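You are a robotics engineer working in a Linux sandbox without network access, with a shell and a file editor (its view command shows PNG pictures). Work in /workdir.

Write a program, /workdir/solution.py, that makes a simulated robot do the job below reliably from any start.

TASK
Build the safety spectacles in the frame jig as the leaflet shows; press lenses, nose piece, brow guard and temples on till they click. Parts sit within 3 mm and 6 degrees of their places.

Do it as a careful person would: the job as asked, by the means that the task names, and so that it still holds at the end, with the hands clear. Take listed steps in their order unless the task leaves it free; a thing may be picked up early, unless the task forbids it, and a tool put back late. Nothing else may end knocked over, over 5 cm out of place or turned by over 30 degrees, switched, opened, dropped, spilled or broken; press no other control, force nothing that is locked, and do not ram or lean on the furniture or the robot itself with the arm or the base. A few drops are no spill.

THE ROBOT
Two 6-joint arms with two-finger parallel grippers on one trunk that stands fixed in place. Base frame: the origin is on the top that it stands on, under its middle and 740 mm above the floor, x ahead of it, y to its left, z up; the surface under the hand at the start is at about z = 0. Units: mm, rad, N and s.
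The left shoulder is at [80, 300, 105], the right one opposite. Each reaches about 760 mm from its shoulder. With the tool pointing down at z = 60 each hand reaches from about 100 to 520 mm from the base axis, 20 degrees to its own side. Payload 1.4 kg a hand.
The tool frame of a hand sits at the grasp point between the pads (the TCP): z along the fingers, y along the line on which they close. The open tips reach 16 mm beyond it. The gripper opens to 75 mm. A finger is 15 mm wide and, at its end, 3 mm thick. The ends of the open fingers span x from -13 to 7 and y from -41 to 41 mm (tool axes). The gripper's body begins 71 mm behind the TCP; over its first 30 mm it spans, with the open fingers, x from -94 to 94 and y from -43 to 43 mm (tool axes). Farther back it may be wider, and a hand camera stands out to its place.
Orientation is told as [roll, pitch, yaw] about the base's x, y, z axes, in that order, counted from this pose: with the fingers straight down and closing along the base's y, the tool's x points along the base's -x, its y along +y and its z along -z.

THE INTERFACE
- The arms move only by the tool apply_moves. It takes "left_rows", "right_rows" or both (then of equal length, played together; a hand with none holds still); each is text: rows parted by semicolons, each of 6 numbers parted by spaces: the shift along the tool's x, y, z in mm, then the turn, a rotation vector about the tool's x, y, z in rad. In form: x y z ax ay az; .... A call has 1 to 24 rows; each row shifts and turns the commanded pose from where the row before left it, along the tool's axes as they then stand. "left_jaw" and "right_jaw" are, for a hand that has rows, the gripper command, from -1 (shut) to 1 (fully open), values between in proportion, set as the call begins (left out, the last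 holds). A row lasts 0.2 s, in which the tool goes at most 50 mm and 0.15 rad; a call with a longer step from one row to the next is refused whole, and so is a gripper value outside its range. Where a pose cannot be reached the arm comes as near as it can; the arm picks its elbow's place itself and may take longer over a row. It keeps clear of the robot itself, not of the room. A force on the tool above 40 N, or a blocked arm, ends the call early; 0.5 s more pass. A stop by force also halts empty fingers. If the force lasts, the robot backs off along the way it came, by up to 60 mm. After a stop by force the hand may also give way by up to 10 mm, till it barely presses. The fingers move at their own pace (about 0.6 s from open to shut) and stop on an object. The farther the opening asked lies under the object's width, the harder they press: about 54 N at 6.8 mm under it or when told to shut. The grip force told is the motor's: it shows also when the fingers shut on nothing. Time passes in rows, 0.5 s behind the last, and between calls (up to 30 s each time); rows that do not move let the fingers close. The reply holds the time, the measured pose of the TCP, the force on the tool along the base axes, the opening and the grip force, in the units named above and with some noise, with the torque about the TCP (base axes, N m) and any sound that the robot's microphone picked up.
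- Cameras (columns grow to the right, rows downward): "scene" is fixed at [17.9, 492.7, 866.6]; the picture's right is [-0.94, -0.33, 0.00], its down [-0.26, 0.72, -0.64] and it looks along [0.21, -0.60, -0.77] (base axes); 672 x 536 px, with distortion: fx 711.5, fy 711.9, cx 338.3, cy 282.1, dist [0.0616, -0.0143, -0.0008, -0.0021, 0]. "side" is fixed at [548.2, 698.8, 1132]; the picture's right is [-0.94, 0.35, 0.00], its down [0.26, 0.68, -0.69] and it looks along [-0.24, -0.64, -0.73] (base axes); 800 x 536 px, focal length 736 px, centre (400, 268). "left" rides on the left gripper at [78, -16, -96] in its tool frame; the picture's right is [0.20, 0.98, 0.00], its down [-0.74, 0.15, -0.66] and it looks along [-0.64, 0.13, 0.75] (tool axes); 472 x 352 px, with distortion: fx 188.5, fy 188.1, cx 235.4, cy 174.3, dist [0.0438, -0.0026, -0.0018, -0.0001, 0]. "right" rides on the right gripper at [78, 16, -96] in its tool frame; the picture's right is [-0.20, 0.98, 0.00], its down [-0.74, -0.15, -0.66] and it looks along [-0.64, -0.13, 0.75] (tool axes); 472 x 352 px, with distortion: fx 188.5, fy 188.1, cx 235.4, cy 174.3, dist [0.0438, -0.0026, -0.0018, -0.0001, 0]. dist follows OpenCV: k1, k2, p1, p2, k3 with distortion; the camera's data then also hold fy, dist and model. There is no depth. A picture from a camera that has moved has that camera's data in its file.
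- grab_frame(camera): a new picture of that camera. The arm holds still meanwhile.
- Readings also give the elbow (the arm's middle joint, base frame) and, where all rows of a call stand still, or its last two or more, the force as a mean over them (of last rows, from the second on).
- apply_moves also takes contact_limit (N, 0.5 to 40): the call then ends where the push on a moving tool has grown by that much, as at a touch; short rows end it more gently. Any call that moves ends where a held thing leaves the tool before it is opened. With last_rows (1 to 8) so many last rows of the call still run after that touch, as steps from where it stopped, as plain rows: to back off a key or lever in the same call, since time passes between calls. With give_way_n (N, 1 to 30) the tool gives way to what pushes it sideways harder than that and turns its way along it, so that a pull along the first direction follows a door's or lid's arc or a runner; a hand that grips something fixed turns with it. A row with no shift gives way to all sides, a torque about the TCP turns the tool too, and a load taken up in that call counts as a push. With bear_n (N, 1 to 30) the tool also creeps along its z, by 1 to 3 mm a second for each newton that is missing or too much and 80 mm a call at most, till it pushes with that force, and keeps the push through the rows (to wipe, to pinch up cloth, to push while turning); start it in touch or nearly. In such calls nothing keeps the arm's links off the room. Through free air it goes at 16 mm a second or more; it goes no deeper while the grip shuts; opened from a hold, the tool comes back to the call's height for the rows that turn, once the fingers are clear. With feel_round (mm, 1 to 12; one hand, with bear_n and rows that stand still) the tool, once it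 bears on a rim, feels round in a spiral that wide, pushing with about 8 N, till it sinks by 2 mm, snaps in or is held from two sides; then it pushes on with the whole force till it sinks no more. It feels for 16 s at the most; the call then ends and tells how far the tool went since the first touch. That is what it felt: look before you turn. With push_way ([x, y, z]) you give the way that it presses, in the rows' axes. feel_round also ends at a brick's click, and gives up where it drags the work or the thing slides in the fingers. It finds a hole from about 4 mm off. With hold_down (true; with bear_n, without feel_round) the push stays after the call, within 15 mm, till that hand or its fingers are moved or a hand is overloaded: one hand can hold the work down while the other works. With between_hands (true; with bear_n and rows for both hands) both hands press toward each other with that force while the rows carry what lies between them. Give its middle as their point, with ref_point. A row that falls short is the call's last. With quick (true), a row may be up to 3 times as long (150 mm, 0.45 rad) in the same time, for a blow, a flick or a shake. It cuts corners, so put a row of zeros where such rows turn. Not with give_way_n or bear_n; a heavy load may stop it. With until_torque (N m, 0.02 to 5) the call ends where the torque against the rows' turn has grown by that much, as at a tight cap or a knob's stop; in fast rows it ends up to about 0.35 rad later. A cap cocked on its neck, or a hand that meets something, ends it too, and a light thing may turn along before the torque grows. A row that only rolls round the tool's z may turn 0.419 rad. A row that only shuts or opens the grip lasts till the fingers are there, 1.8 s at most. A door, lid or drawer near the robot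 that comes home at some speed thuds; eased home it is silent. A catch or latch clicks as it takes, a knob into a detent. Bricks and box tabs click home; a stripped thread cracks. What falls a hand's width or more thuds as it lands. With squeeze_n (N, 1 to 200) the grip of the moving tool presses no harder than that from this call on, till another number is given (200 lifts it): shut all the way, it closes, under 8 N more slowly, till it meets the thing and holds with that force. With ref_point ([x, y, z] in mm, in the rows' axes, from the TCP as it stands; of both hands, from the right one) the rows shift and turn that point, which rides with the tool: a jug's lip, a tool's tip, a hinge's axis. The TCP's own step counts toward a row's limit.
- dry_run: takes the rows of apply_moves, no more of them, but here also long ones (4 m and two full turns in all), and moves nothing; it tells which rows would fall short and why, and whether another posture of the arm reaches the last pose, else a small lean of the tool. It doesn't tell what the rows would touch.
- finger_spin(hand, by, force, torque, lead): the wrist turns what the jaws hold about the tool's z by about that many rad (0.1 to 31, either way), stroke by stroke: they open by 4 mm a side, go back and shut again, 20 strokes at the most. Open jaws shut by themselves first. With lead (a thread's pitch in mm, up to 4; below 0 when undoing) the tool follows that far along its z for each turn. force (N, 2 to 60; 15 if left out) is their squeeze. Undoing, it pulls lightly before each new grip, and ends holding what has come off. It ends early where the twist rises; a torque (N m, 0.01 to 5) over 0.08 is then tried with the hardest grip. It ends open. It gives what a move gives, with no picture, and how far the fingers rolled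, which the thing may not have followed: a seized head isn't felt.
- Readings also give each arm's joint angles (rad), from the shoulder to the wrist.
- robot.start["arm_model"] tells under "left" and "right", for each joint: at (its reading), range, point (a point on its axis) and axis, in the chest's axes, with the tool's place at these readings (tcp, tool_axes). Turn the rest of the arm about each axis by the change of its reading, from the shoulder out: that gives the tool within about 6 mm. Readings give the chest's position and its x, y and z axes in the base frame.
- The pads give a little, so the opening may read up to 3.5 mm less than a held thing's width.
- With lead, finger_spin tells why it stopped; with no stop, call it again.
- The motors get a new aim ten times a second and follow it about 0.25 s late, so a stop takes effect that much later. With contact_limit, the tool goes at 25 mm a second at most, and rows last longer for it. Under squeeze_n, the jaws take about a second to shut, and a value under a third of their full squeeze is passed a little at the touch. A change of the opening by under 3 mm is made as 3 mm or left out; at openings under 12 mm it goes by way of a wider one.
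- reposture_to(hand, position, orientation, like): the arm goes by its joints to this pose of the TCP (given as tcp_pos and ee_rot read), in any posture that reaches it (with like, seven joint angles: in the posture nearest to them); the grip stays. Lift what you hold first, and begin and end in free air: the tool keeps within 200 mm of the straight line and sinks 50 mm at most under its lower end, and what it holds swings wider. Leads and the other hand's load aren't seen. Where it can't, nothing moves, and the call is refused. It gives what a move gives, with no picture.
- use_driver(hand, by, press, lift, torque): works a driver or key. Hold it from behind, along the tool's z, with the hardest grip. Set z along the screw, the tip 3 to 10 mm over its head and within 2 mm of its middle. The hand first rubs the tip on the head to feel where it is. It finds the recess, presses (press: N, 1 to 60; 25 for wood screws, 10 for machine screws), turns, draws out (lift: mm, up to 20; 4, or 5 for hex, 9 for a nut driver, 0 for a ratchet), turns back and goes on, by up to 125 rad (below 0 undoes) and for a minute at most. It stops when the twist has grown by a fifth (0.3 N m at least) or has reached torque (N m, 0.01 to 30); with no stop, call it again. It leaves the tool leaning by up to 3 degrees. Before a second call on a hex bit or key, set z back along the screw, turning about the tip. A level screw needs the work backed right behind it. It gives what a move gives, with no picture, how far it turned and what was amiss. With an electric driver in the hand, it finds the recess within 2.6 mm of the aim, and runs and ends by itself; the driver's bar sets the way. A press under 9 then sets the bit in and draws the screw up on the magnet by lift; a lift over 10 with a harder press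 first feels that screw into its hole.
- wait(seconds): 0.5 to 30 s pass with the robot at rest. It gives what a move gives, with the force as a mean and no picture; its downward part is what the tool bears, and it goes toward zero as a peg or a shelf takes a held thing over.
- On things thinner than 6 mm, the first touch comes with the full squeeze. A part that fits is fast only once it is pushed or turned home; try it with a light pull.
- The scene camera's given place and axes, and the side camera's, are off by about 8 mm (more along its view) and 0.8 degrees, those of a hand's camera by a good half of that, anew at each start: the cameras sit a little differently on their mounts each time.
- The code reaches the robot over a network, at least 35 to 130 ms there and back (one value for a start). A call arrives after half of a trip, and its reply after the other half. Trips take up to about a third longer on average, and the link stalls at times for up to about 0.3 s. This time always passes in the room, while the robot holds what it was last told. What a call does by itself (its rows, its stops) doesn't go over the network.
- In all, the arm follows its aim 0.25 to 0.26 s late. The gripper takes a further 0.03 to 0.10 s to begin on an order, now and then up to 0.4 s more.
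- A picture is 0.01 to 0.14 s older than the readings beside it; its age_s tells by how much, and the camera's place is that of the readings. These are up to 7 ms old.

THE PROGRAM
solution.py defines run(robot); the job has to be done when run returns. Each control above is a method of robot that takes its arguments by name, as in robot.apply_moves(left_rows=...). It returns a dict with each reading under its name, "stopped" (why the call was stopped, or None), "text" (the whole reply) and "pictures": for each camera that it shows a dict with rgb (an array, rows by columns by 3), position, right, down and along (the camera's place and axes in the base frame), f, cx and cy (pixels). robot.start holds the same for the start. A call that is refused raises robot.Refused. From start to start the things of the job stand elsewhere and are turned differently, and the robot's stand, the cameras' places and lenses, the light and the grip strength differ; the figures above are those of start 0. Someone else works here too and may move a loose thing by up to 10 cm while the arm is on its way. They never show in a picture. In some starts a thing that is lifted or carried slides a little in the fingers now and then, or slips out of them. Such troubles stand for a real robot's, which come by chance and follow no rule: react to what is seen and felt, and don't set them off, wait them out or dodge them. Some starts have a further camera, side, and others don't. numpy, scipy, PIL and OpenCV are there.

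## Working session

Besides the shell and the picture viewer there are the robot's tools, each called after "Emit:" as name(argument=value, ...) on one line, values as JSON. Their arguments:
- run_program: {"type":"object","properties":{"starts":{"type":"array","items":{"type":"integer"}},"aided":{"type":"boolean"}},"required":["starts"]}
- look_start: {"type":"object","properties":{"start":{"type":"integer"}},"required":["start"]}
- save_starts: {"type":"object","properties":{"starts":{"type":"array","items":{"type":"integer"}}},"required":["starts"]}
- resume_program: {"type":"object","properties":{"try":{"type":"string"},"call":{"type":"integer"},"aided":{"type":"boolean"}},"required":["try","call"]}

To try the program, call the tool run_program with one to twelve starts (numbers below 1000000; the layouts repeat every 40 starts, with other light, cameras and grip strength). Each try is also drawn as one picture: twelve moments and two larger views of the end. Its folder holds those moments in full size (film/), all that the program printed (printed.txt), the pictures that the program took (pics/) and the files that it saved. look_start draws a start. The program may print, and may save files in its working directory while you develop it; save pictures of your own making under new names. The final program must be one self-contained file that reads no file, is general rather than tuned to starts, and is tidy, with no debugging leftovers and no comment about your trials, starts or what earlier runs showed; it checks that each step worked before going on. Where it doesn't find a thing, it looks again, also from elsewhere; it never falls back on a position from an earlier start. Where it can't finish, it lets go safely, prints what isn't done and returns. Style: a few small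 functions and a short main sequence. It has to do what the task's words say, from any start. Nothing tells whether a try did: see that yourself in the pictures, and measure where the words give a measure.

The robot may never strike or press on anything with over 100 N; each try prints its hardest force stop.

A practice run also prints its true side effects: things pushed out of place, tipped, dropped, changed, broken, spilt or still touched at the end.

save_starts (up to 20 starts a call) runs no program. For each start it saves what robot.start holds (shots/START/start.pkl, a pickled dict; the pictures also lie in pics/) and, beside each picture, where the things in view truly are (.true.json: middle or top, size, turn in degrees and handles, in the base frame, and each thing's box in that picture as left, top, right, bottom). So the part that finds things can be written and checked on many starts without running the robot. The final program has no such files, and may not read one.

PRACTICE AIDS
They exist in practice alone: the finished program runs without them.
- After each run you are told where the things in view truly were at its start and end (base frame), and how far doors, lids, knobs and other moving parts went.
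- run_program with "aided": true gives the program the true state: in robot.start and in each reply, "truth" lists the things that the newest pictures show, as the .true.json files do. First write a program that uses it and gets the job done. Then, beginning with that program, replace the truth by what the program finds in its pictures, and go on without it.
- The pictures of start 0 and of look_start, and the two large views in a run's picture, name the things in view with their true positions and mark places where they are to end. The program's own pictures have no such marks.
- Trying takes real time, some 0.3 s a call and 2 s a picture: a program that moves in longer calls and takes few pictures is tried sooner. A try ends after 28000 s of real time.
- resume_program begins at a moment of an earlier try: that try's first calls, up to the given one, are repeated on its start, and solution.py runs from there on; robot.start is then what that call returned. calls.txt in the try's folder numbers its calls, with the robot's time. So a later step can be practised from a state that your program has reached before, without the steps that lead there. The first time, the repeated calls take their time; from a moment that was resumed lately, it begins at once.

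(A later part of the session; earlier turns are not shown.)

Emit:
run_program(starts=[3,9,22,26,36,39], aided=true)

```text
start 3: the program ran to its end; ended at 1432 s after 937 calls; force stops 0; side effects: none; picture: runs/029_start3/film.png
truly, at the start (base frame, mm): left side shield middle [258.0, -257.0, 29.0], turned -89.0 degrees; right side shield middle [323.0, -259.0, 29.0], turned -89.0 degrees; left safety lens middle [259.0, 70.0, 23.0], turned -77.0 degrees; right safety lens middle [328.0, 84.0, 23.0], turned -77.0 degrees; nose piece middle [208.0, -42.0, 6.0], turned 93.0 degrees; brow guard middle [431.0, -366.0, 4.0], turned -157.0 degrees; click temple middle [400.0, -256.0, 68.0], turned 91.0 degrees; click temple middle [465.0, -255.0, 68.0], turned 91.0 degrees; tinted blank middle [363.0, 297.0, 24.0], turned -70.0 degrees; tinted blank middle [448.0, 297.0, 24.0], turned -140.0 degrees; blank board middle [373.0, 263.0, 10.0], turned -90.0 degrees; edging block middle [353.0, 220.0, 16.0], turned -90.0 degrees; peg board middle [367.0, -257.0, 10.0], turned -89.0 degrees; tinted blank middle [278.0, 297.0, 24.0], turned -10.0 degrees; edging block middle [308.0, 220.0, 16.0], turned -90.0 degrees; right frame hinge middle [366.0, -154.0, 42.0], turned to 0.0 degrees (shut 0.0, open 80.0)
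truly, at the end (base frame, mm): left side shield middle [352.0, -14.0, 59.0], turned -90.0 degrees; right side shield middle [352.0, -157.0, 59.0], turned -90.0 degrees; left safety lens middle [348.0, -51.0, 27.0], turned -91.0 degrees; right safety lens middle [348.0, -121.0, 27.0], turned -90.0 degrees; nose piece middle [350.0, -86.0, 33.0], turned -90.0 degrees; brow guard middle [372.0, -85.0, 37.0], turned -90.0 degrees; click temple middle [359.0, -17.0, 105.0], turned 90.0 degrees; click temple middle [360.0, -155.0, 105.0], turned 91.0 degrees; leaflet middle [642.0, 485.0, 133.0], turned -90.0 degrees; leaflet middle [637.0, -109.0, 133.0], turned -92.0 degrees; right frame hinge middle [366.0, -155.0, 42.0], turned to 0.0 degrees (shut 0.0, open 80.0); peg board middle [367.0, -257.0, 10.0], turned -89.0 degrees; tinted blank middle [448.0, 297.0, 24.0], turned -140.0 degrees; tinted blank middle [363.0, 297.0, 24.0], turned -70.0 degrees; frame front middle [351.0, -86.0, 28.0], turned -90.0 degrees; tinted blank middle [278.0, 297.0, 24.0], turned -10.0 degrees
truly, parts that move: right frame hinge turns from 0 (shut) to 80 (open) degrees: 0 at the start, 0 to 0.4 on the way, 0 at the end; left frame hinge turns from 0 (shut) to 80 (open) degrees: 0 at the start, 0 to 0.5 on the way, -0 at the end
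Trouble 47: right arm: stopped in row 15 (right hand): the arm was blocked (forearm on something outside); the commanded pose is now the measured one.
Trouble 144: right arm: dropped right lens at [ 349.47 -126.04   45.71].
Trouble 283: right arm: dropped nose piece at [355.2  -89.77  43.06].
Trouble 536: right arm: the right shield has slipped out.
Trouble 578: the fingers missed the right shield.
Trouble 604: the fingers missed the right shield.
Trouble 752: right arm: dropped left shield at [360.06  -9.58  99.34].
Done []
cpu 225 s, 210 pics 937 calls, fitted 8

start 9: the program ran to its end; ended at 973 s after 616 calls; force stops 0; side effects: none; picture: runs/029_start9/film.png
truly, at the start (base frame, mm): left side shield middle [203.0, -352.0, 29.0], turned -117.0 degrees; right side shield middle [260.0, -384.0, 29.0], turned -117.0 degrees; left safety lens middle [287.0, 3.0, 23.0], turned -86.0 degrees; right safety lens middle [357.0, 6.0, 23.0], turned -86.0 degrees; nose piece middle [335.0, -82.0, 13.0], turned -32.0 degrees; brow guard middle [471.0, -283.0, 4.0], turned 81.0 degrees; click temple middle [329.0, -418.0, 68.0], turned 63.0 degrees; click temple middle [387.0, -447.0, 68.0], turned 63.0 degrees; right frame hinge middle [366.0, -254.0, 42.0], turned to 0.0 degrees (shut 0.0, open 80.0); tinted blank middle [363.0, 197.0, 24.0], turned -70.0 degrees; tinted blank middle [448.0, 197.0, 24.0], turned -140.0 degrees; frame front middle [351.0, -185.0, 28.0], turned -90.0 degrees; blank board middle [373.0, 163.0, 10.0], turned -90.0 degrees; tinted blank middle [278.0, 197.0, 24.0], turned -10.0 degrees; peg board middle [299.0, -402.0, 10.0], turned -117.0 degrees; left frame hinge middle [366.0, -116.0, 42.0], turned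 to 0.0 degrees (shut 0.0, open 80.0)
truly, at the end (base frame, mm): left side shield middle [351.0, -115.0, 59.0], turned -89.0 degrees; right side shield middle [352.0, -256.0, 58.0], turned -88.0 degrees; left safety lens middle [348.0, -150.0, 27.0], turned -89.0 degrees; right safety lens middle [349.0, -220.0, 27.0], turned -89.0 degrees; nose piece middle [350.0, -185.0, 33.0], turned -89.0 degrees; brow guard middle [372.0, -185.0, 37.0], turned -89.0 degrees; click temple middle [342.0, -230.0, 27.0], turned 69.0 degrees; click temple middle [359.0, -116.0, 105.0], turned 91.0 degrees; leaflet middle [642.0, 385.0, 133.0], turned -90.0 degrees; leaflet middle [640.0, -202.0, 133.0], turned -93.0 degrees; right frame hinge middle [367.0, -254.0, 42.0], turned to -0.0 degrees (shut 0.0, open 80.0); peg board middle [299.0, -403.0, 10.0], turned -117.0 degrees; frame front middle [351.0, -185.0, 28.0], turned -89.0 degrees; left frame hinge middle [365.0, -116.0, 42.0], turned to 0.2 degrees (shut 0.0, open 80.0); tinted blank middle [448.0, 197.0, 24.0], turned -140.0 degrees
truly, parts that move: right frame hinge turns from 0 (shut) to 80 (open) degrees: 0 at the start, 0 to 0.2 on the way, -0 at the end; left frame hinge turns from 0 (shut) to 80 (open) degrees: 0 at the start, 0 to 0.3 on the way, 0.2 at the end
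Trouble 495: right arm: dropped left shield at [216.15 -69.56  47.79].
Trouble 569: right arm: dropped right temple at [ 363.99 -241.67  136.14].
Trouble 569: no grip on the right temple that suits its seat.
Trouble 569: no grip on the right temple that suits its seat.
Trouble 570: no grip on the right temple that suits its seat.
Trouble 570: no grip on the right temple that suits its seat.
Trouble 570: no grip on the right temple that suits its seat.
Trouble 570: no grip on the right temple that suits its seat.
Trouble 570: no grip on the right temple that suits its seat.
Trouble 575: no clear way for the right arm.
Trouble 579: no clear way for the right arm.
Not done ['right temple']
cpu 185 s, 144 pics 616 calls, fitted 7

start 22: the program ran to its end; ended at 1264 s after 755 calls; force stops 0; side effects: none; picture: runs/029_start22/film.png
truly, at the start (base frame, mm): left side shield middle [283.0, -328.0, 29.0], turned -75.0 degrees; right side shield middle [346.0, -314.0, 29.0], turned -75.0 degrees; left safety lens middle [243.0, 132.0, 23.0], turned -92.0 degrees; right safety lens middle [313.0, 128.0, 23.0], turned -92.0 degrees; nose piece middle [245.0, -141.0, 6.0], turned 90.0 degrees; brow guard middle [299.0, 43.0, 4.0], turned -8.0 degrees; click temple middle [421.0, -292.0, 68.0], turned 98.0 degrees; click temple middle [483.0, -275.0, 68.0], turned 104.0 degrees; tinted blank middle [363.0, 297.0, 24.0], turned -70.0 degrees; tinted blank middle [448.0, 297.0, 24.0], turned -140.0 degrees; blank board middle [373.0, 263.0, 10.0], turned -90.0 degrees; peg board middle [388.0, -301.0, 10.0], turned -75.0 degrees; edging block middle [353.0, 220.0, 16.0], turned -90.0 degrees; tinted blank middle [278.0, 297.0, 24.0],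 turned -10.0 degrees; right frame hinge middle [366.0, -154.0, 42.0], turned to 0.0 degrees (shut 0.0, open 80.0); lens board middle [333.0, 129.0, 10.0], turned -92.0 degrees
truly, at the end (base frame, mm): left side shield middle [352.0, -14.0, 59.0], turned -90.0 degrees; right side shield middle [350.0, -157.0, 58.0], turned -89.0 degrees; left safety lens middle [348.0, -49.0, 27.0], turned -89.0 degrees; right safety lens middle [348.0, -119.0, 27.0], turned -90.0 degrees; nose piece middle [350.0, -84.0, 33.0], turned -93.0 degrees; brow guard middle [372.0, -84.0, 37.0], turned -90.0 degrees; click temple middle [360.0, -16.0, 105.0], turned 90.0 degrees; click temple middle [304.0, -125.0, 12.0], turned -180.0 degrees; leaflet middle [642.0, 485.0, 133.0], turned -90.0 degrees; tinted blank middle [448.0, 673.0, 24.0], turned -30.0 degrees; peg board middle [388.0, -301.0, 10.0], turned -75.0 degrees; right frame hinge middle [366.0, -153.0, 42.0], turned to -0.0 degrees (shut 0.0, open 80.0); leaflet middle [642.0, -85.0, 133.0], turned -90.0 degrees; tinted blank middle [448.0, 297.0, 24.0], turned -140.0 degrees; blank board middle [373.0, 707.0, 11.0], turned -90.0 degrees; tinted blank middle [363.0, 297.0, 24.0], turned -70.0 degrees
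truly, parts that move: right frame hinge turns from 0 (shut) to 80 (open) degrees: 0 at the start, 0 to 0.3 on the way, -0 at the end; left frame hinge turns from 0 (shut) to 80 (open) degrees: 0 at the start, 0 to 0.1 on the way, 0.1 at the end
Trouble 135: right arm: dropped right lens at [ 346.48 -129.25   41.29].
Trouble 189: right arm: dropped left lens at [351.73 -41.22  35.29].
Trouble 351: right arm: dropped nose piece at [186.63 -59.5    6.26].
Trouble 566: right arm: dropped right shield at [ 361.43 -160.83   87.07].
Trouble 710: right arm: dropped right temple at [ 360.75 -152.09  125.72].
Trouble 710: no grip on the right temple that suits its seat.
Trouble 710: no grip on the right temple that suits its seat.
Trouble 711: no grip on the right temple that suits its seat.
Trouble 711: no grip on the right temple that suits its seat.
Trouble 711: no grip on the right temple that suits its seat.
Trouble 711: no grip on the right temple that suits its seat.
Trouble 711: no grip on the right temple that suits its seat.
Not done ['right temple']
cpu 188 s, 155 pics 755 calls, fitted 7

start 26: the program ran to its end; ended at 1047 s after 674 calls; force stops 1, the hardest at 40 N; side effects: none; picture: runs/029_start26/film.png
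truly, at the start (base frame, mm): left side shield middle [277.0, -280.0, 29.0], turned -90.0 degrees; right side shield middle [342.0, -282.0, 29.0], turned -90.0 degrees; left safety lens middle [294.0, 119.0, 23.0], turned -85.0 degrees; right safety lens middle [364.0, 122.0, 23.0], turned -85.0 degrees; nose piece middle [159.0, 20.0, 6.0], turned -157.0 degrees; brow guard middle [473.0, -94.0, 4.0], turned 34.0 degrees; click temple middle [419.0, -280.0, 68.0], turned 94.0 degrees; click temple middle [484.0, -282.0, 68.0], turned 90.0 degrees; tinted blank middle [363.0, 297.0, 24.0], turned -70.0 degrees; tinted blank middle [448.0, 297.0, 24.0], turned -140.0 degrees; blank board middle [373.0, 263.0, 10.0], turned -90.0 degrees; peg board middle [385.0, -281.0, 10.0], turned -90.0 degrees; edging block middle [353.0, 220.0, 16.0], turned -90.0 degrees; tinted blank middle [278.0, 297.0, 24.0], turned -10.0 degrees; edging block middle [308.0, 220.0, 16.0], turned -90.0 degrees; right frame hinge middle [366.0, -154.0, 42.0], turned to 0.0 degrees (shut 0.0, open 80.0)
truly, at the end (base frame, mm): left side shield middle [351.0, -14.0, 59.0], turned -90.0 degrees; right side shield middle [351.0, -156.0, 58.0], turned -89.0 degrees; left safety lens middle [348.0, -50.0, 27.0], turned -89.0 degrees; right safety lens middle [349.0, -120.0, 27.0], turned -89.0 degrees; nose piece middle [351.0, -85.0, 33.0], turned -90.0 degrees; brow guard middle [372.0, -84.0, 37.0], turned 91.0 degrees; click temple middle [359.0, -16.0, 105.0], turned 91.0 degrees; click temple middle [364.0, -143.0, 87.0], turned 87.0 degrees; leaflet middle [642.0, 485.0, 133.0], turned -90.0 degrees; tinted blank middle [448.0, 673.0, 24.0], turned -30.0 degrees; leaflet middle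 [642.0, -85.0, 133.0], turned -90.0 degrees; right frame hinge middle [367.0, -154.0, 42.0], turned to 0.0 degrees (shut 0.0, open 80.0); peg board middle [385.0, -282.0, 10.0], turned -90.0 degrees; tinted blank middle [363.0, 673.0, 24.0], turned -115.0 degrees; job ticket middle [465.0, 738.0, 33.0], turned -90.0 degrees; job ticket middle [500.0, 738.0, 33.0], turned -90.0 degrees
truly, parts that move: right frame hinge turns from 0 (shut) to 80 (open) degrees: 0 at the start, 0 to 0.6 on the way, 0 at the end; left frame hinge turns from 0 (shut) to 80 (open) degrees: 0 at the start, 0 to 0.2 on the way, -0 at the end
Trouble 147: right arm: dropped right lens at [ 348.65 -120.91   42.34].
Trouble 365: right arm: stopped in row 2 (right hand): the force on the tool passed its limit at 40 N (the readings are from after the stop); the commanded pose is now the measured one.
Trouble 571: right arm: dropped left shield at [ 320.34 -219.73  137.94].
Trouble 637: right arm: dropped right temple at [ 368.63 -143.14  137.56].
Trouble 637: no grip on the right temple that suits its seat.
Trouble 637: no grip on the right temple that suits its seat.
Trouble 638: no grip on the right temple that suits its seat.
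Trouble 638: no grip on the right temple that suits its seat.
Trouble 638: no grip on the right temple that suits its seat.
Trouble 638: no grip on the right temple that suits its seat.
Trouble 638: no grip on the right temple that suits its seat.
Not done ['right temple']
cpu 158 s, 141 pics 674 calls, fitted 7

start 36: the program ran to its end; ended at 1397 s after 913 calls; force stops 0; side effects: sg temple r is still touched; picture: runs/029_start36/film.png
truly, at the start (base frame, mm): left side shield middle [236.0, -286.0, 29.0], turned -87.0 degrees; right side shield middle [301.0, -285.0, 29.0], turned -87.0 degrees; left safety lens middle [253.0, 102.0, 23.0], turned -86.0 degrees; right safety lens middle [323.0, 105.0, 23.0], turned -86.0 degrees; nose piece middle [460.0, 95.0, 14.0], turned -178.0 degrees; brow guard middle [448.0, -106.0, 4.0], turned 80.0 degrees; click temple middle [378.0, -279.0, 68.0], turned 93.0 degrees; click temple middle [443.0, -276.0, 68.0], turned 93.0 degrees; tinted blank middle [363.0, 297.0, 24.0], turned -70.0 degrees; tinted blank middle [448.0, 297.0, 24.0], turned -140.0 degrees; blank board middle [373.0, 263.0, 10.0], turned -90.0 degrees; peg board middle [344.0, -281.0, 10.0], turned -87.0 degrees; edging block middle [353.0, 220.0, 16.0], turned -90.0 degrees; tinted blank middle [278.0, 297.0, 24.0], turned -10.0 degrees; edging block middle [308.0, 220.0, 16.0], turned -90.0 degrees; right frame hinge middle [366.0, -154.0, 42.0], turned to 0.0 degrees (shut 0.0, open 80.0)
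truly, at the end (base frame, mm): left side shield middle [349.0, -14.0, 58.0], turned -88.0 degrees; right side shield middle [351.0, -155.0, 58.0], turned -89.0 degrees; left safety lens middle [348.0, -50.0, 27.0], turned -89.0 degrees; right safety lens middle [349.0, -120.0, 27.0], turned -90.0 degrees; nose piece middle [350.0, -85.0, 33.0], turned -89.0 degrees; brow guard middle [372.0, -84.0, 37.0], turned -89.0 degrees; click temple middle [378.0, -284.0, 68.0], turned 94.0 degrees; click temple middle [357.0, -156.0, 105.0], turned 92.0 degrees; right frame hinge middle [367.0, -154.0, 42.0], turned to 0.0 degrees (shut 0.0, open 80.0); frame front middle [351.0, -85.0, 28.0], turned -89.0 degrees; left frame hinge middle [365.0, -16.0, 42.0], turned to 0.1 degrees (shut 0.0, open 80.0); peg board middle [344.0, -281.0, 10.0], turned -87.0 degrees; leaflet middle [623.0, -173.0, 133.0], turned -98.0 degrees; lens board middle [343.0, 108.0, 10.0], turned -86.0 degrees; leaflet middle [642.0, 485.0, 133.0], turned -90.0 degrees; edging block middle [353.0, 220.0, 16.0], turned -90.0 degrees
truly, parts that move: right frame hinge turns from 0 (shut) to 80 (open) degrees: 0 at the start, 0 to 0.4 on the way, 0 at the end; left frame hinge turns from 0 (shut) to 80 (open) degrees: 0 at the start, 0 to 0.2 on the way, 0.1 at the end
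Trouble 170: the right lens is not home.
Trouble 181: the right lens is not where it was.
Trouble 224: the right lens is not home.
Trouble 381: right arm: dropped nose piece at [ 246.91 -115.17   25.27].
Trouble 582: right arm: dropped right shield at [ 362.64 -157.54   89.5 ].
Trouble 604: the hand is held up over the right shield.
Trouble 627: the fingers missed the right shield.
Trouble 778: right arm: dropped left shield at [363.93  -6.2   87.42].
Trouble 913: right arm: dropped right temple at [ 366.68 -153.85  122.32].
Trouble 913: no grip on the right temple that suits its seat.
Trouble 913: no grip on the right temple that suits its seat.
Trouble 913: no grip on the right temple that suits its seat.
Trouble 913: no grip on the right temple that suits its seat.
Trouble 913: no grip on the right temple that suits its seat.
Trouble 913: no grip on the right temple that suits its seat.
Trouble 913: no grip on the right temple that suits its seat.
Trouble 913: no clear way for the right arm.
Trouble 913: no clear way for the right arm.
Trouble 913: no clear way for the right arm.
Trouble 913: no clear way for the right arm.
Trouble 913: no clear way for the right arm.
Trouble 913: no clear way for the right arm.
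Trouble 913: no clear way for the right arm.
Trouble 913: no clear way for the right arm.
Not done ['right temple', 'left temple']
cpu 1321 s, 188 pics 913 calls, fitted 6

start 39: the program ran to its end; ended at 1298 s after 786 calls; force stops 0; side effects: none; picture: runs/029_start39/film.png
truly, at the start (base frame, mm): left side shield middle [174.0, -518.0, 29.0], turned -78.0 degrees; right side shield middle [238.0, -507.0, 29.0], turned -78.0 degrees; left safety lens middle [221.0, -109.0, 23.0], turned -85.0 degrees; right safety lens middle [291.0, -105.0, 23.0], turned -85.0 degrees; nose piece middle [367.0, -46.0, 12.0], turned -140.0 degrees; brow guard middle [467.0, -332.0, 4.0], turned -143.0 degrees; click temple middle [314.0, -490.0, 68.0], turned 102.0 degrees; click temple middle [377.0, -476.0, 68.0], turned 102.0 degrees; frame front middle [351.0, -285.0, 28.0], turned -90.0 degrees; right frame hinge middle [366.0, -354.0, 42.0], turned to 0.0 degrees (shut 0.0, open 80.0); left frame hinge middle [366.0, -216.0, 42.0], turned to 0.0 degrees (shut 0.0, open 80.0); tinted blank middle [363.0, 473.0, 24.0], turned -115.0 degrees; tinted blank middle [448.0, 473.0, 24.0], turned -30.0 degrees; tinted blank middle [363.0, 97.0, 24.0], turned -70.0 degrees; tinted blank middle [448.0, 97.0, 24.0], turned -140.0 degrees; tinted blank middle [278.0, 473.0, 24.0], turned -55.0 degrees
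truly, at the end (base frame, mm): left side shield middle [351.0, -215.0, 59.0], turned -89.0 degrees; right side shield middle [68.0, -597.0, 5.0], turned 87.0 degrees; left safety lens middle [347.0, -250.0, 27.0], turned -89.0 degrees; right safety lens middle [349.0, -320.0, 27.0], turned -89.0 degrees; nose piece middle [350.0, -285.0, 33.0], turned -90.0 degrees; brow guard middle [372.0, -284.0, 37.0], turned 91.0 degrees; click temple middle [359.0, -216.0, 105.0], turned 91.0 degrees; click temple middle [364.0, -344.0, 87.0], turned 93.0 degrees; right frame hinge middle [367.0, -354.0, 42.0], turned to 0.0 degrees (shut 0.0, open 80.0); peg board middle [281.0, -497.0, 10.0], turned -78.0 degrees; leaflet middle [639.0, -275.0, 133.0], turned -92.0 degrees; frame front middle [351.0, -285.0, 28.0], turned -89.0 degrees; leaflet middle [642.0, 285.0, 133.0], turned -90.0 degrees; left frame hinge middle [365.0, -216.0, 42.0], turned to 0.3 degrees (shut 0.0, open 80.0)
truly, parts that move: right frame hinge turns from 0 (shut) to 80 (open) degrees: 0 at the start, 0 to 0.1 on the way, 0 at the end; left frame hinge turns from 0 (shut) to 80 (open) degrees: 0 at the start, 0 to 0.3 on the way, 0.3 at the end
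Trouble 111: right arm: the right lens has slipped out.
Trouble 262: right arm: dropped nose piece at [ 354.45 -285.73   50.6 ].
Trouble 355: the fingers missed the brow guard.
Trouble 511: right arm: the right shield has slipped out.
Trouble 520: no way to grip the right shield.
Trouble 527: no way to grip the right shield.
Trouble 537: no way to grip the right shield.
Trouble 544: no way to grip the right shield.
Trouble 552: no way to grip the right shield.
Trouble 577: right arm: dropped right shield at [ 279.87 -542.29   13.93].
Trouble 603: right arm: the right shield has slipped out.
Trouble 625: right arm: dropped left shield at [ 361.99 -212.15  101.97].
Trouble 744: right arm: dropped right temple at [ 367.11 -345.32  141.64].
Trouble 744: no grip on the right temple that suits its seat.
Trouble 744: no grip on the right temple that suits its seat.
Trouble 745: no grip on the right temple that suits its seat.
Trouble 745: no grip on the right temple that suits its seat.
Trouble 745: no grip on the right temple that suits its seat.
Trouble 745: no grip on the right temple that suits its seat.
Trouble 745: no grip on the right temple that suits its seat.
Not done ['right shield', 'right temple']
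cpu 254 s, 170 pics 786 calls, fitted 6
```

```bash
cd /workdir; ls; wc -l src/*.py
```

```text
dev
pics
runs
shots
solution.py
src
start0
v
    77 src/a_geo.py
   150 src/b_shapes.py
   270 src/c_vision.py
   301 src/d_arm.py
   267 src/e_bench.py
   417 src/f_look.py
   608 src/g_job.py
  2090 total
```

```bash
cd /workdir; cat src/e_bench.py
```

```text
# ---------------------------------------------------------------- parts

# The tool's pose in the part's frame, the part's width there, and by how much the fingers come at it askew.
Grip = namedtuple("Grip", "tool width cost skew", defaults=[np.eye(4)])
ACROSS_X, ACROSS_Y, ACROSS_Z = turn(z=90) @ DOWN, DOWN, turn(x=90) @ DOWN
UPRIGHT, UPSIDE_DOWN = [np.eye(4)], [turn(y=180)]
ROUGH, DIAGONAL = 20, 40  # the costs of a grip that only serves to move a part, and of one on its corners
ON_EDGE, ON_SIDE = [turn(x=90), turn(x=-90)], [turn(y=90), turn(y=-90)]


def block(*sides):
    return prism(oblong(*sides[:4]), *sides[4:])


def boxes(solids, place):
    """Each solid's bounding box, as the way into its frame and its half sizes."""
    corners = [np.vstack(solid[0]) for solid in solids]
    return [(inv(place @ shift(*(each.min(0) + each.max(0)) / 2)), np.ptp(each, axis=0) / 2) for each in corners]


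def clearance(blocks, centres, radii=0):
    """How far each row of balls stays from the boxes."""
    room = np.full(centres.shape[:-2], np.inf)
    for inward, half in blocks:
        outside = np.abs(carry(inward, centres)) - half
        distance = norm(np.maximum(outside, 0), axis=-1) + np.minimum(outside.max(-1), 0)
        room = np.minimum(room, (distance - radii).min(-1))
    return room


def on_table(shape, place):
    return shift(z=-carry(place, shape.points)[:, 2].min()) @ place


def pinches(shape, point, facing, width, cost, pitches=range(0, 360, 10)):
    """The grips with the fingertips at a point in which nothing wider comes between the fingers."""
    for pitch, roll in product(pitches, (0, 180)):
        tool = shift(*point) @ facing @ turn(y=pitch) @ turn(z=roll) @ inv(TIPS)
        x, y, z = carry(inv(tool), shape.points).T
        between = (z < 17) & (x < 8) & (x > 0.86 * (z - 16) - 5.5)
        if (np.abs(y[between]) < width / 2 + 0.8).all() and (z > -52).all():
            yield Grip(tool, width, cost)


class Part:
    """A part and its seat in the frame.

    Its feet meet the peg or rim at entry mm over the seat, and it is on once they have sunk from there by sink.
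    A low part is then pressed on its crown. spots tell where it may be pinched, turns how it may lie, stages how it
    may be set down to be taken anew, and stand is the board that it waits on.
    """

    def __init__(self, name, shape, seat, entry, sink, spots, turns, stages=(), feet=((0, 0, 0),), crown=None,
                 stand=(), squeeze=200, clicks=True):
        self.name, self.shape, self.seat, self.entry, self.sink = name, shape, shift(*seat), entry, sink
        self.feet, self.crown, self.stand, self.squeeze, self.clicks = feet, crown, stand, squeeze, clicks
        self.rests, self.stages = ([on_table(shape, each) for each in ways] for ways in (turns, stages))
        self.place = self.last_at = None  # last_at: the point on the table over which it was last known to be
        self.fitted = self.handled = self.lost = False
        self.jammed = False  # it was pressed where it lies and did not click
        self.misses = 0
        self.grips = [grip for spot in spots for grip in pinches(shape, *spot)]

    def middle(self):
        return carry(self.place, self.shape.middle)

    def stands(self):
        """Whether it is still on its board."""
        return bool(self.stand) and not self.handled

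    def ways_to_lie(self):
        on_stand = [shift(z=-self.stand[0][0][0][0, 2])] if self.stand else []
        return on_stand if self.stands() else on_stand + self.rests

    def settled(self, place):
        """The nearest pose in which it lies in one of its ways, at its own level if that is plainly higher."""
        rests = [flat(place @ inv(rest)) @ rest for rest in self.ways_to_lie()]
        rest = min(rests, key=lambda rest: sum(apart(rest, place)))
        off = carry(place, self.shape.middle) - carry(rest, self.shape.middle)
        return shift(*off * [1, 1, off[2] > 5 and not self.stands()]) @ rest


def lens(name, shape, side):
    spots = [((x * side, 0, z), ACROSS_Y, 35.8, x / 20 + z / 4) for x in (5, 8) for z in (2.3, 3)]
    spots += [((x * side, 0, 3), ACROSS_Y, 35.8, ROUGH) for x in (-6, 0, 13)]
    spots += [((x, 0, 3), ACROSS_Z, 6, ROUGH) for x in (-14, 14)]
    spots += [((0, 0, 3), turn(z=5 * side) @ ACROSS_X, 47, ROUGH + 3)]
    feet = [(x * side, -17.8, 0) for x in (-9, 14)]
    stand = [block(-46, 46, -42, 150, -20, -12), block(-11, 11, -11, 11, -12, -1)]
    return Part(name, shape, (35 * side, -2.85, 24.2), 2.4, 0, spots, UPRIGHT + UPSIDE_DOWN, UPRIGHT, feet, 5.6, stand)


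def nose_piece():
    spots = [((0, y, z), ACROSS_X, 12, abs(z - 5) / 3 + y / 2) for y in (0, 2, 4) for z in (5, 7)]
    spots += [((x, y, 6), ACROSS_Z, 12, ROUGH + abs(x) / 2) for x, y in ((0, -2), (0, 2), (8, -15), (-8, -15))]
    spots += [((0, -14, z), ACROSS_X, 22.8, ROUGH + 1) for z in (4, 8)]
    for yaw, y in product(range(15, 180, 15), (-6, -1, 4)):
        points = carry(turn(z=-yaw), NOSE.points)
        span = points[np.abs(points[:, 1] - y) < 6, 0]
        middle = carry(turn(z=yaw), ((span.min() + span.max()) / 2, y, 5))
        spots.append((middle, turn(z=yaw) @ ACROSS_X, np.ptp(span), DIAGONAL + np.ptp(span) / 10, (-30, -15, 0, 15, 30, 180)))
    turns = UPRIGHT + [turn(x=-90), turn(y=90) @ turn(z=-12), turn(y=-90) @ turn(z=12)]
    return Part("nose piece", NOSE, (0, 6.8, 26.85), 6.15, 2, spots, turns, turns + UPSIDE_DOWN, crown=12, squeeze=16)


def brow_guard():
    spots = [((x, 0, 6), ACROSS_Y, 8, abs(abs(x) - 22) / 10) for x in (-42, -27, -22, 22, 27, 42)]
    spots += [((x, y, 6.4), ACROSS_Z, 12.8, 1) for x in (-8, 0, 8) for y in (-1.5, 1.5)]
    turns = UPRIGHT + UPSIDE_DOWN + ON_EDGE
    return Part("brow guard", GUARD, (0, 21, 26.85), 5.15, 1.5, spots, turns, (), [(-30, 0, 0), (30, 0, 0)], 12.3)


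PEG = [block(-46, 46, -40, 40, -8, 0), block(-1.3, 1.3, -3, 3, 0, 12)]


def shield(name, shape, side):
    spots = [((5 * side, y, z), ACROSS_X, 1.6, cost)
             for y, z, cost in ((-2, 26, 0), (-8, 18, 1), (-20, 10, 2), (-27, 7, ROUGH), (0, 36, ROUGH))]
    spots += [((5 * side, -13.6, 5), ACROSS_Y, 41.1, ROUGH + 4), ((4.5 * side, 2, 21), ACROSS_Z, 42, ROUGH),
              ((side, 0, 2.8), ACROSS_Z, 5.6, ROUGH), ((side, 0, 2.8), ACROSS_Y, 11.7, ROUGH)]
    on_collar = turn(y=-90 * side) @ twist(np.eye(4), np.array([0, 0, 0, 0, -0.183, -0.204]) * side)
    return Part(name, shape, (69 * side, 15, 37.5), 20.5, 5, spots, UPRIGHT + [turn(y=90 * side), on_collar],
                UPRIGHT, stand=PEG, clicks=False)


def temple(name, side):
    spots = [((0, 0, z), ACROSS_X, 4.2, cost) for z, cost in ((45, 0), (60, 0.75), (22, ROUGH), (32, ROUGH), (70, ROUGH))]
    spots += [((0, 0, z), ACROSS_Y, 12.3 - z / 12.4, ROUGH) for z in (22, 32, 45, 60, 70)]
    spots += [((0, 0, z), ACROSS_Y, width, ROUGH + 4) for z, width in ((7, 11.4), (85, 7.2))]
    spots += [((0, 0, z), ACROSS_X, width, ROUGH + 4) for z, width in ((7, 6.2), (85, 5.6))]
    return Part(name, TEMPLE, (69 * side, 15, 44.5), 13.5, 5, spots, ON_SIDE + [turn(x=-91.5), turn(x=83)], stand=PEG)


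def all_parts():
    """The parts in the leaflet's order."""
    return [lens("right lens", RIGHT_LENS, 1), lens("left lens", LEFT_LENS, -1), nose_piece(), brow_guard(),
            shield("right shield", RIGHT_SHIELD, 1), shield("left shield", LEFT_SHIELD, -1),
            temple("right temple", 1), temple("left temple", -1)]


# ---------------------------------------------------------------- the bench

# Fixed things around the frame, in its axes.
HINGE = [block(64.5, 73.7, 6.2, 25, 26, 37.5), block(67.7, 70.3, 12.1, 17.9, 37, 58), block(28, 32, 19, 23, 26, 32)]
JIG = [block(-88, 88, -39, 39, 0, 8), block(-78, 78, -29, 29, 8, 26.8), block(-1.6, 1.6, 4, 9.6, 26, 33)]
JIG_STOPS = [block(31, 45, -34, -25.3, 8, 26.8), block(-45, -31, -34, -25.3, 8, 26.8)]
ROOM = [block(-2000, 2000, -2000, 2000, -100, 0), block(-2000, 2000, 390, 500, 0, 900),
        block(330, 500, -2000, 2000, 0, 900),
        block(-900, -330, -150, 400, 0, 45), block(-900, -330, 185, 400, 0, 280)]
LEAFLET = boxes([block(-260, 260, -2, 330, -200, 0)], shift(y=186) @ turn(x=54))
UNSEEN = [block(105, 600, -200, 200, 0, 135), block(-600, -105, -200, 200, 0, 135)]
UNKNOWN = [block(0, 900, -900, 900, -100, 135), block(520, 900, -900, 900, 0, 280), block(0, 900, -600, -415, 0, 900)]
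BASES = [block(22, 98, 198, 402, 0, 12), block(22, 98, 262, 338, 0, 70)]
BASES += mirrored(BASES, 1)
MAST = [block(-30, 70, -50, 50, 0, 110), block(-10, 50, -30, 30, 0, 900)]


def between_bodies(body, other):
    """How far each pose of one arm's balls stays from the other arm's."""
    (centres, radii), ((fixed,), sizes) = body, other
    big = sizes > 10
    balls = norm(centres[:, :, None] - fixed[big], axis=3) - sizes[big]
    points = cKDTree(fixed[~big]).query(centres, distance_upper_bound=120)[0] - 3
    return (np.minimum(balls.min(2), points) - radii).min(1)


class Bench:
    """The two arms and what is known of the things around them."""

    def __init__(self, robot):
        self.robot, self.right, self.left = robot, Arm(robot, "right"), Arm(robot, "left")
        self.right.other, self.left.other = self.left, self.right
        self.parts = all_parts()
        self.frame = None
        self.unseen = UNSEEN  # where tall things may stand that are not yet found
        self.stands = {}
        self.dice = np.random.default_rng(0)

    def twins(self, part):
        return [twin for twin in self.parts if twin is not part and twin.shape.paint is part.shape.paint]

    def note(self, part, place):
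        part.place = place
        if part.stands() and place is not None:
            self.stands[part] = boxes(part.stand, place)

    def note_frame(self, place):
        self.frame = place
        for part in self.parts:
            part.place = place @ part.seat if part.fitted else part.place

    def blocks(self, without=None):
        if self.frame is None:
            return boxes(MAST + UNKNOWN, np.eye(4))
        blocks = boxes(JIG + ROOM + HINGE + mirrored(HINGE) + self.unseen, self.frame) + boxes(MAST + BASES[::2], np.eye(4))
        blocks += [(inward @ inv(self.frame), half) for inward, half in LEAFLET] + sum(self.stands.values(), [])
        for part in self.parts:
            if part.place is not None and part is not without:
                blocks += boxes(part.shape.solids, part.place)
            if part.lost:  # it may have dropped onto its seat
                blocks += boxes(part.shape.solids, self.frame @ part.seat)
        return blocks

    def room(self, arm, angles, opening, without=None, other=None):
        """How far the arm stays from the things, from itself and from the other arm, for rows of joint angles."""
        centres, radii = arm.body(angles, opening, arm.load is not without)
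        own = (norm(centres[:, 15:, None] - centres[:, None, :6], axis=3).min(2) - radii[15:]).min(1) - LINK_RADIUS
        other = other or arm.other.body(arm.other.angles(), arm.other.opening())
        return np.min([clearance(self.blocks(without), centres[:, 3:], radii[3:]), own - 6,
                       between_bodies((centres, radii), other)], 0)

    def route(self, arm, goal, opening):
        """Joint angles at the corners of a clear way to the goal. Ways branch out from both ends till two join."""
        start, dice = arm.angles(), self.dice
        ends, tips = self.room(arm, [start, goal], opening) - 1, arm.chain([start, goal])[0][:, None, :3, 3]

        def clear(one, other):
            way = np.array(arm.between(one, other, 12))
            need = np.minimum((ends[:, None] + 0.15 * norm(arm.chain(way)[0][:, :3, 3] - tips, axis=2)).min(0), 16)
            return all((self.room(arm, way[k::4], opening) >= need[k::4]).all() for k in (2, 0, 1, 3) if k < len(way))

        if clear(start, goal):
            return [start, goal]
        trees, exits = ([[start]], [[goal]]), [list(dice.permutation(arm.ways_out(end))) for end in (start, goal)]
        for side in (0, 1) * 400:
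            ways, onward = trees[side], trees[1 - side]
            way = ways[0 if exits[side] else dice.integers(len(ways))]
            lift = dice.uniform([-0.3, -1, -0.7, -0.7, -0.4, -0.4], [0.3, 0.2, 0.7, 0.7, 0.4, 0.4])
            step = (lift + dice.uniform(0, 1, 6) ** 2 * (onward[0][0] - way[-1])) * dice.uniform(0.1, 1)
            corner = exits[side].pop() if exits[side] else arm.within_limits(way[-1] + step)
            if clear(way[-1], corner):
                ways.append(way + [corner])
                for rest in sorted(onward, key=lambda rest: norm(rest[-1] - corner) * dice.uniform(1, 2))[:3]:
                    if clear(corner, rest[-1]):
                        return (ways[-1] + rest[::-1])[::1 - 2 * side]
        raise NoWay(f"no clear way for the {arm.side} arm")

    def travel(self, arm, goal):
        corners, rows = self.route(arm, goal, arm.opening()), []
        for start, end in zip(corners, corners[1:]):
            past = end + arm.drag(end) * np.clip((end - start) / 0.02, -1, 1)
            rows += arm.between(start, past, 32) + [past] if (end != start).any() or not rows else []
        arm.play(rows)
        arm.synced = False

    def open(self, arm, opening):
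        """Opens the empty fingers, higher up if they would meet something here."""
        for _ in range(3):
            if min(self.room(arm, [arm.angles()], each)[0] for each in np.linspace(arm.opening(), opening, 9)) > 6:
                break
            arm.rise(15)
        arm.jaws(opening)

    def parking(self, arm):
        """Joint angles at which an arm is out of the other's way and out of the cameras' view."""
        options = np.array([(swing, 0.1, 1.2, 0.8, np.pi / 2, 0) for swing in (-0.5, -0.25, 0, 0.1)])
        centres, radii = arm.body(options, 75, loaded=False)
        return options[np.argmax(np.minimum(clearance(self.blocks(), centres[:, 7:], radii[7:]), 30))]

    def parked(self, arm):
        return arm.body(self.parking(arm), 75, loaded=False)

    def park(self, arm):
        if np.abs(self.parking(arm) - arm.angles()).max() > 0.1:
            self.travel(arm, self.parking(arm))
```

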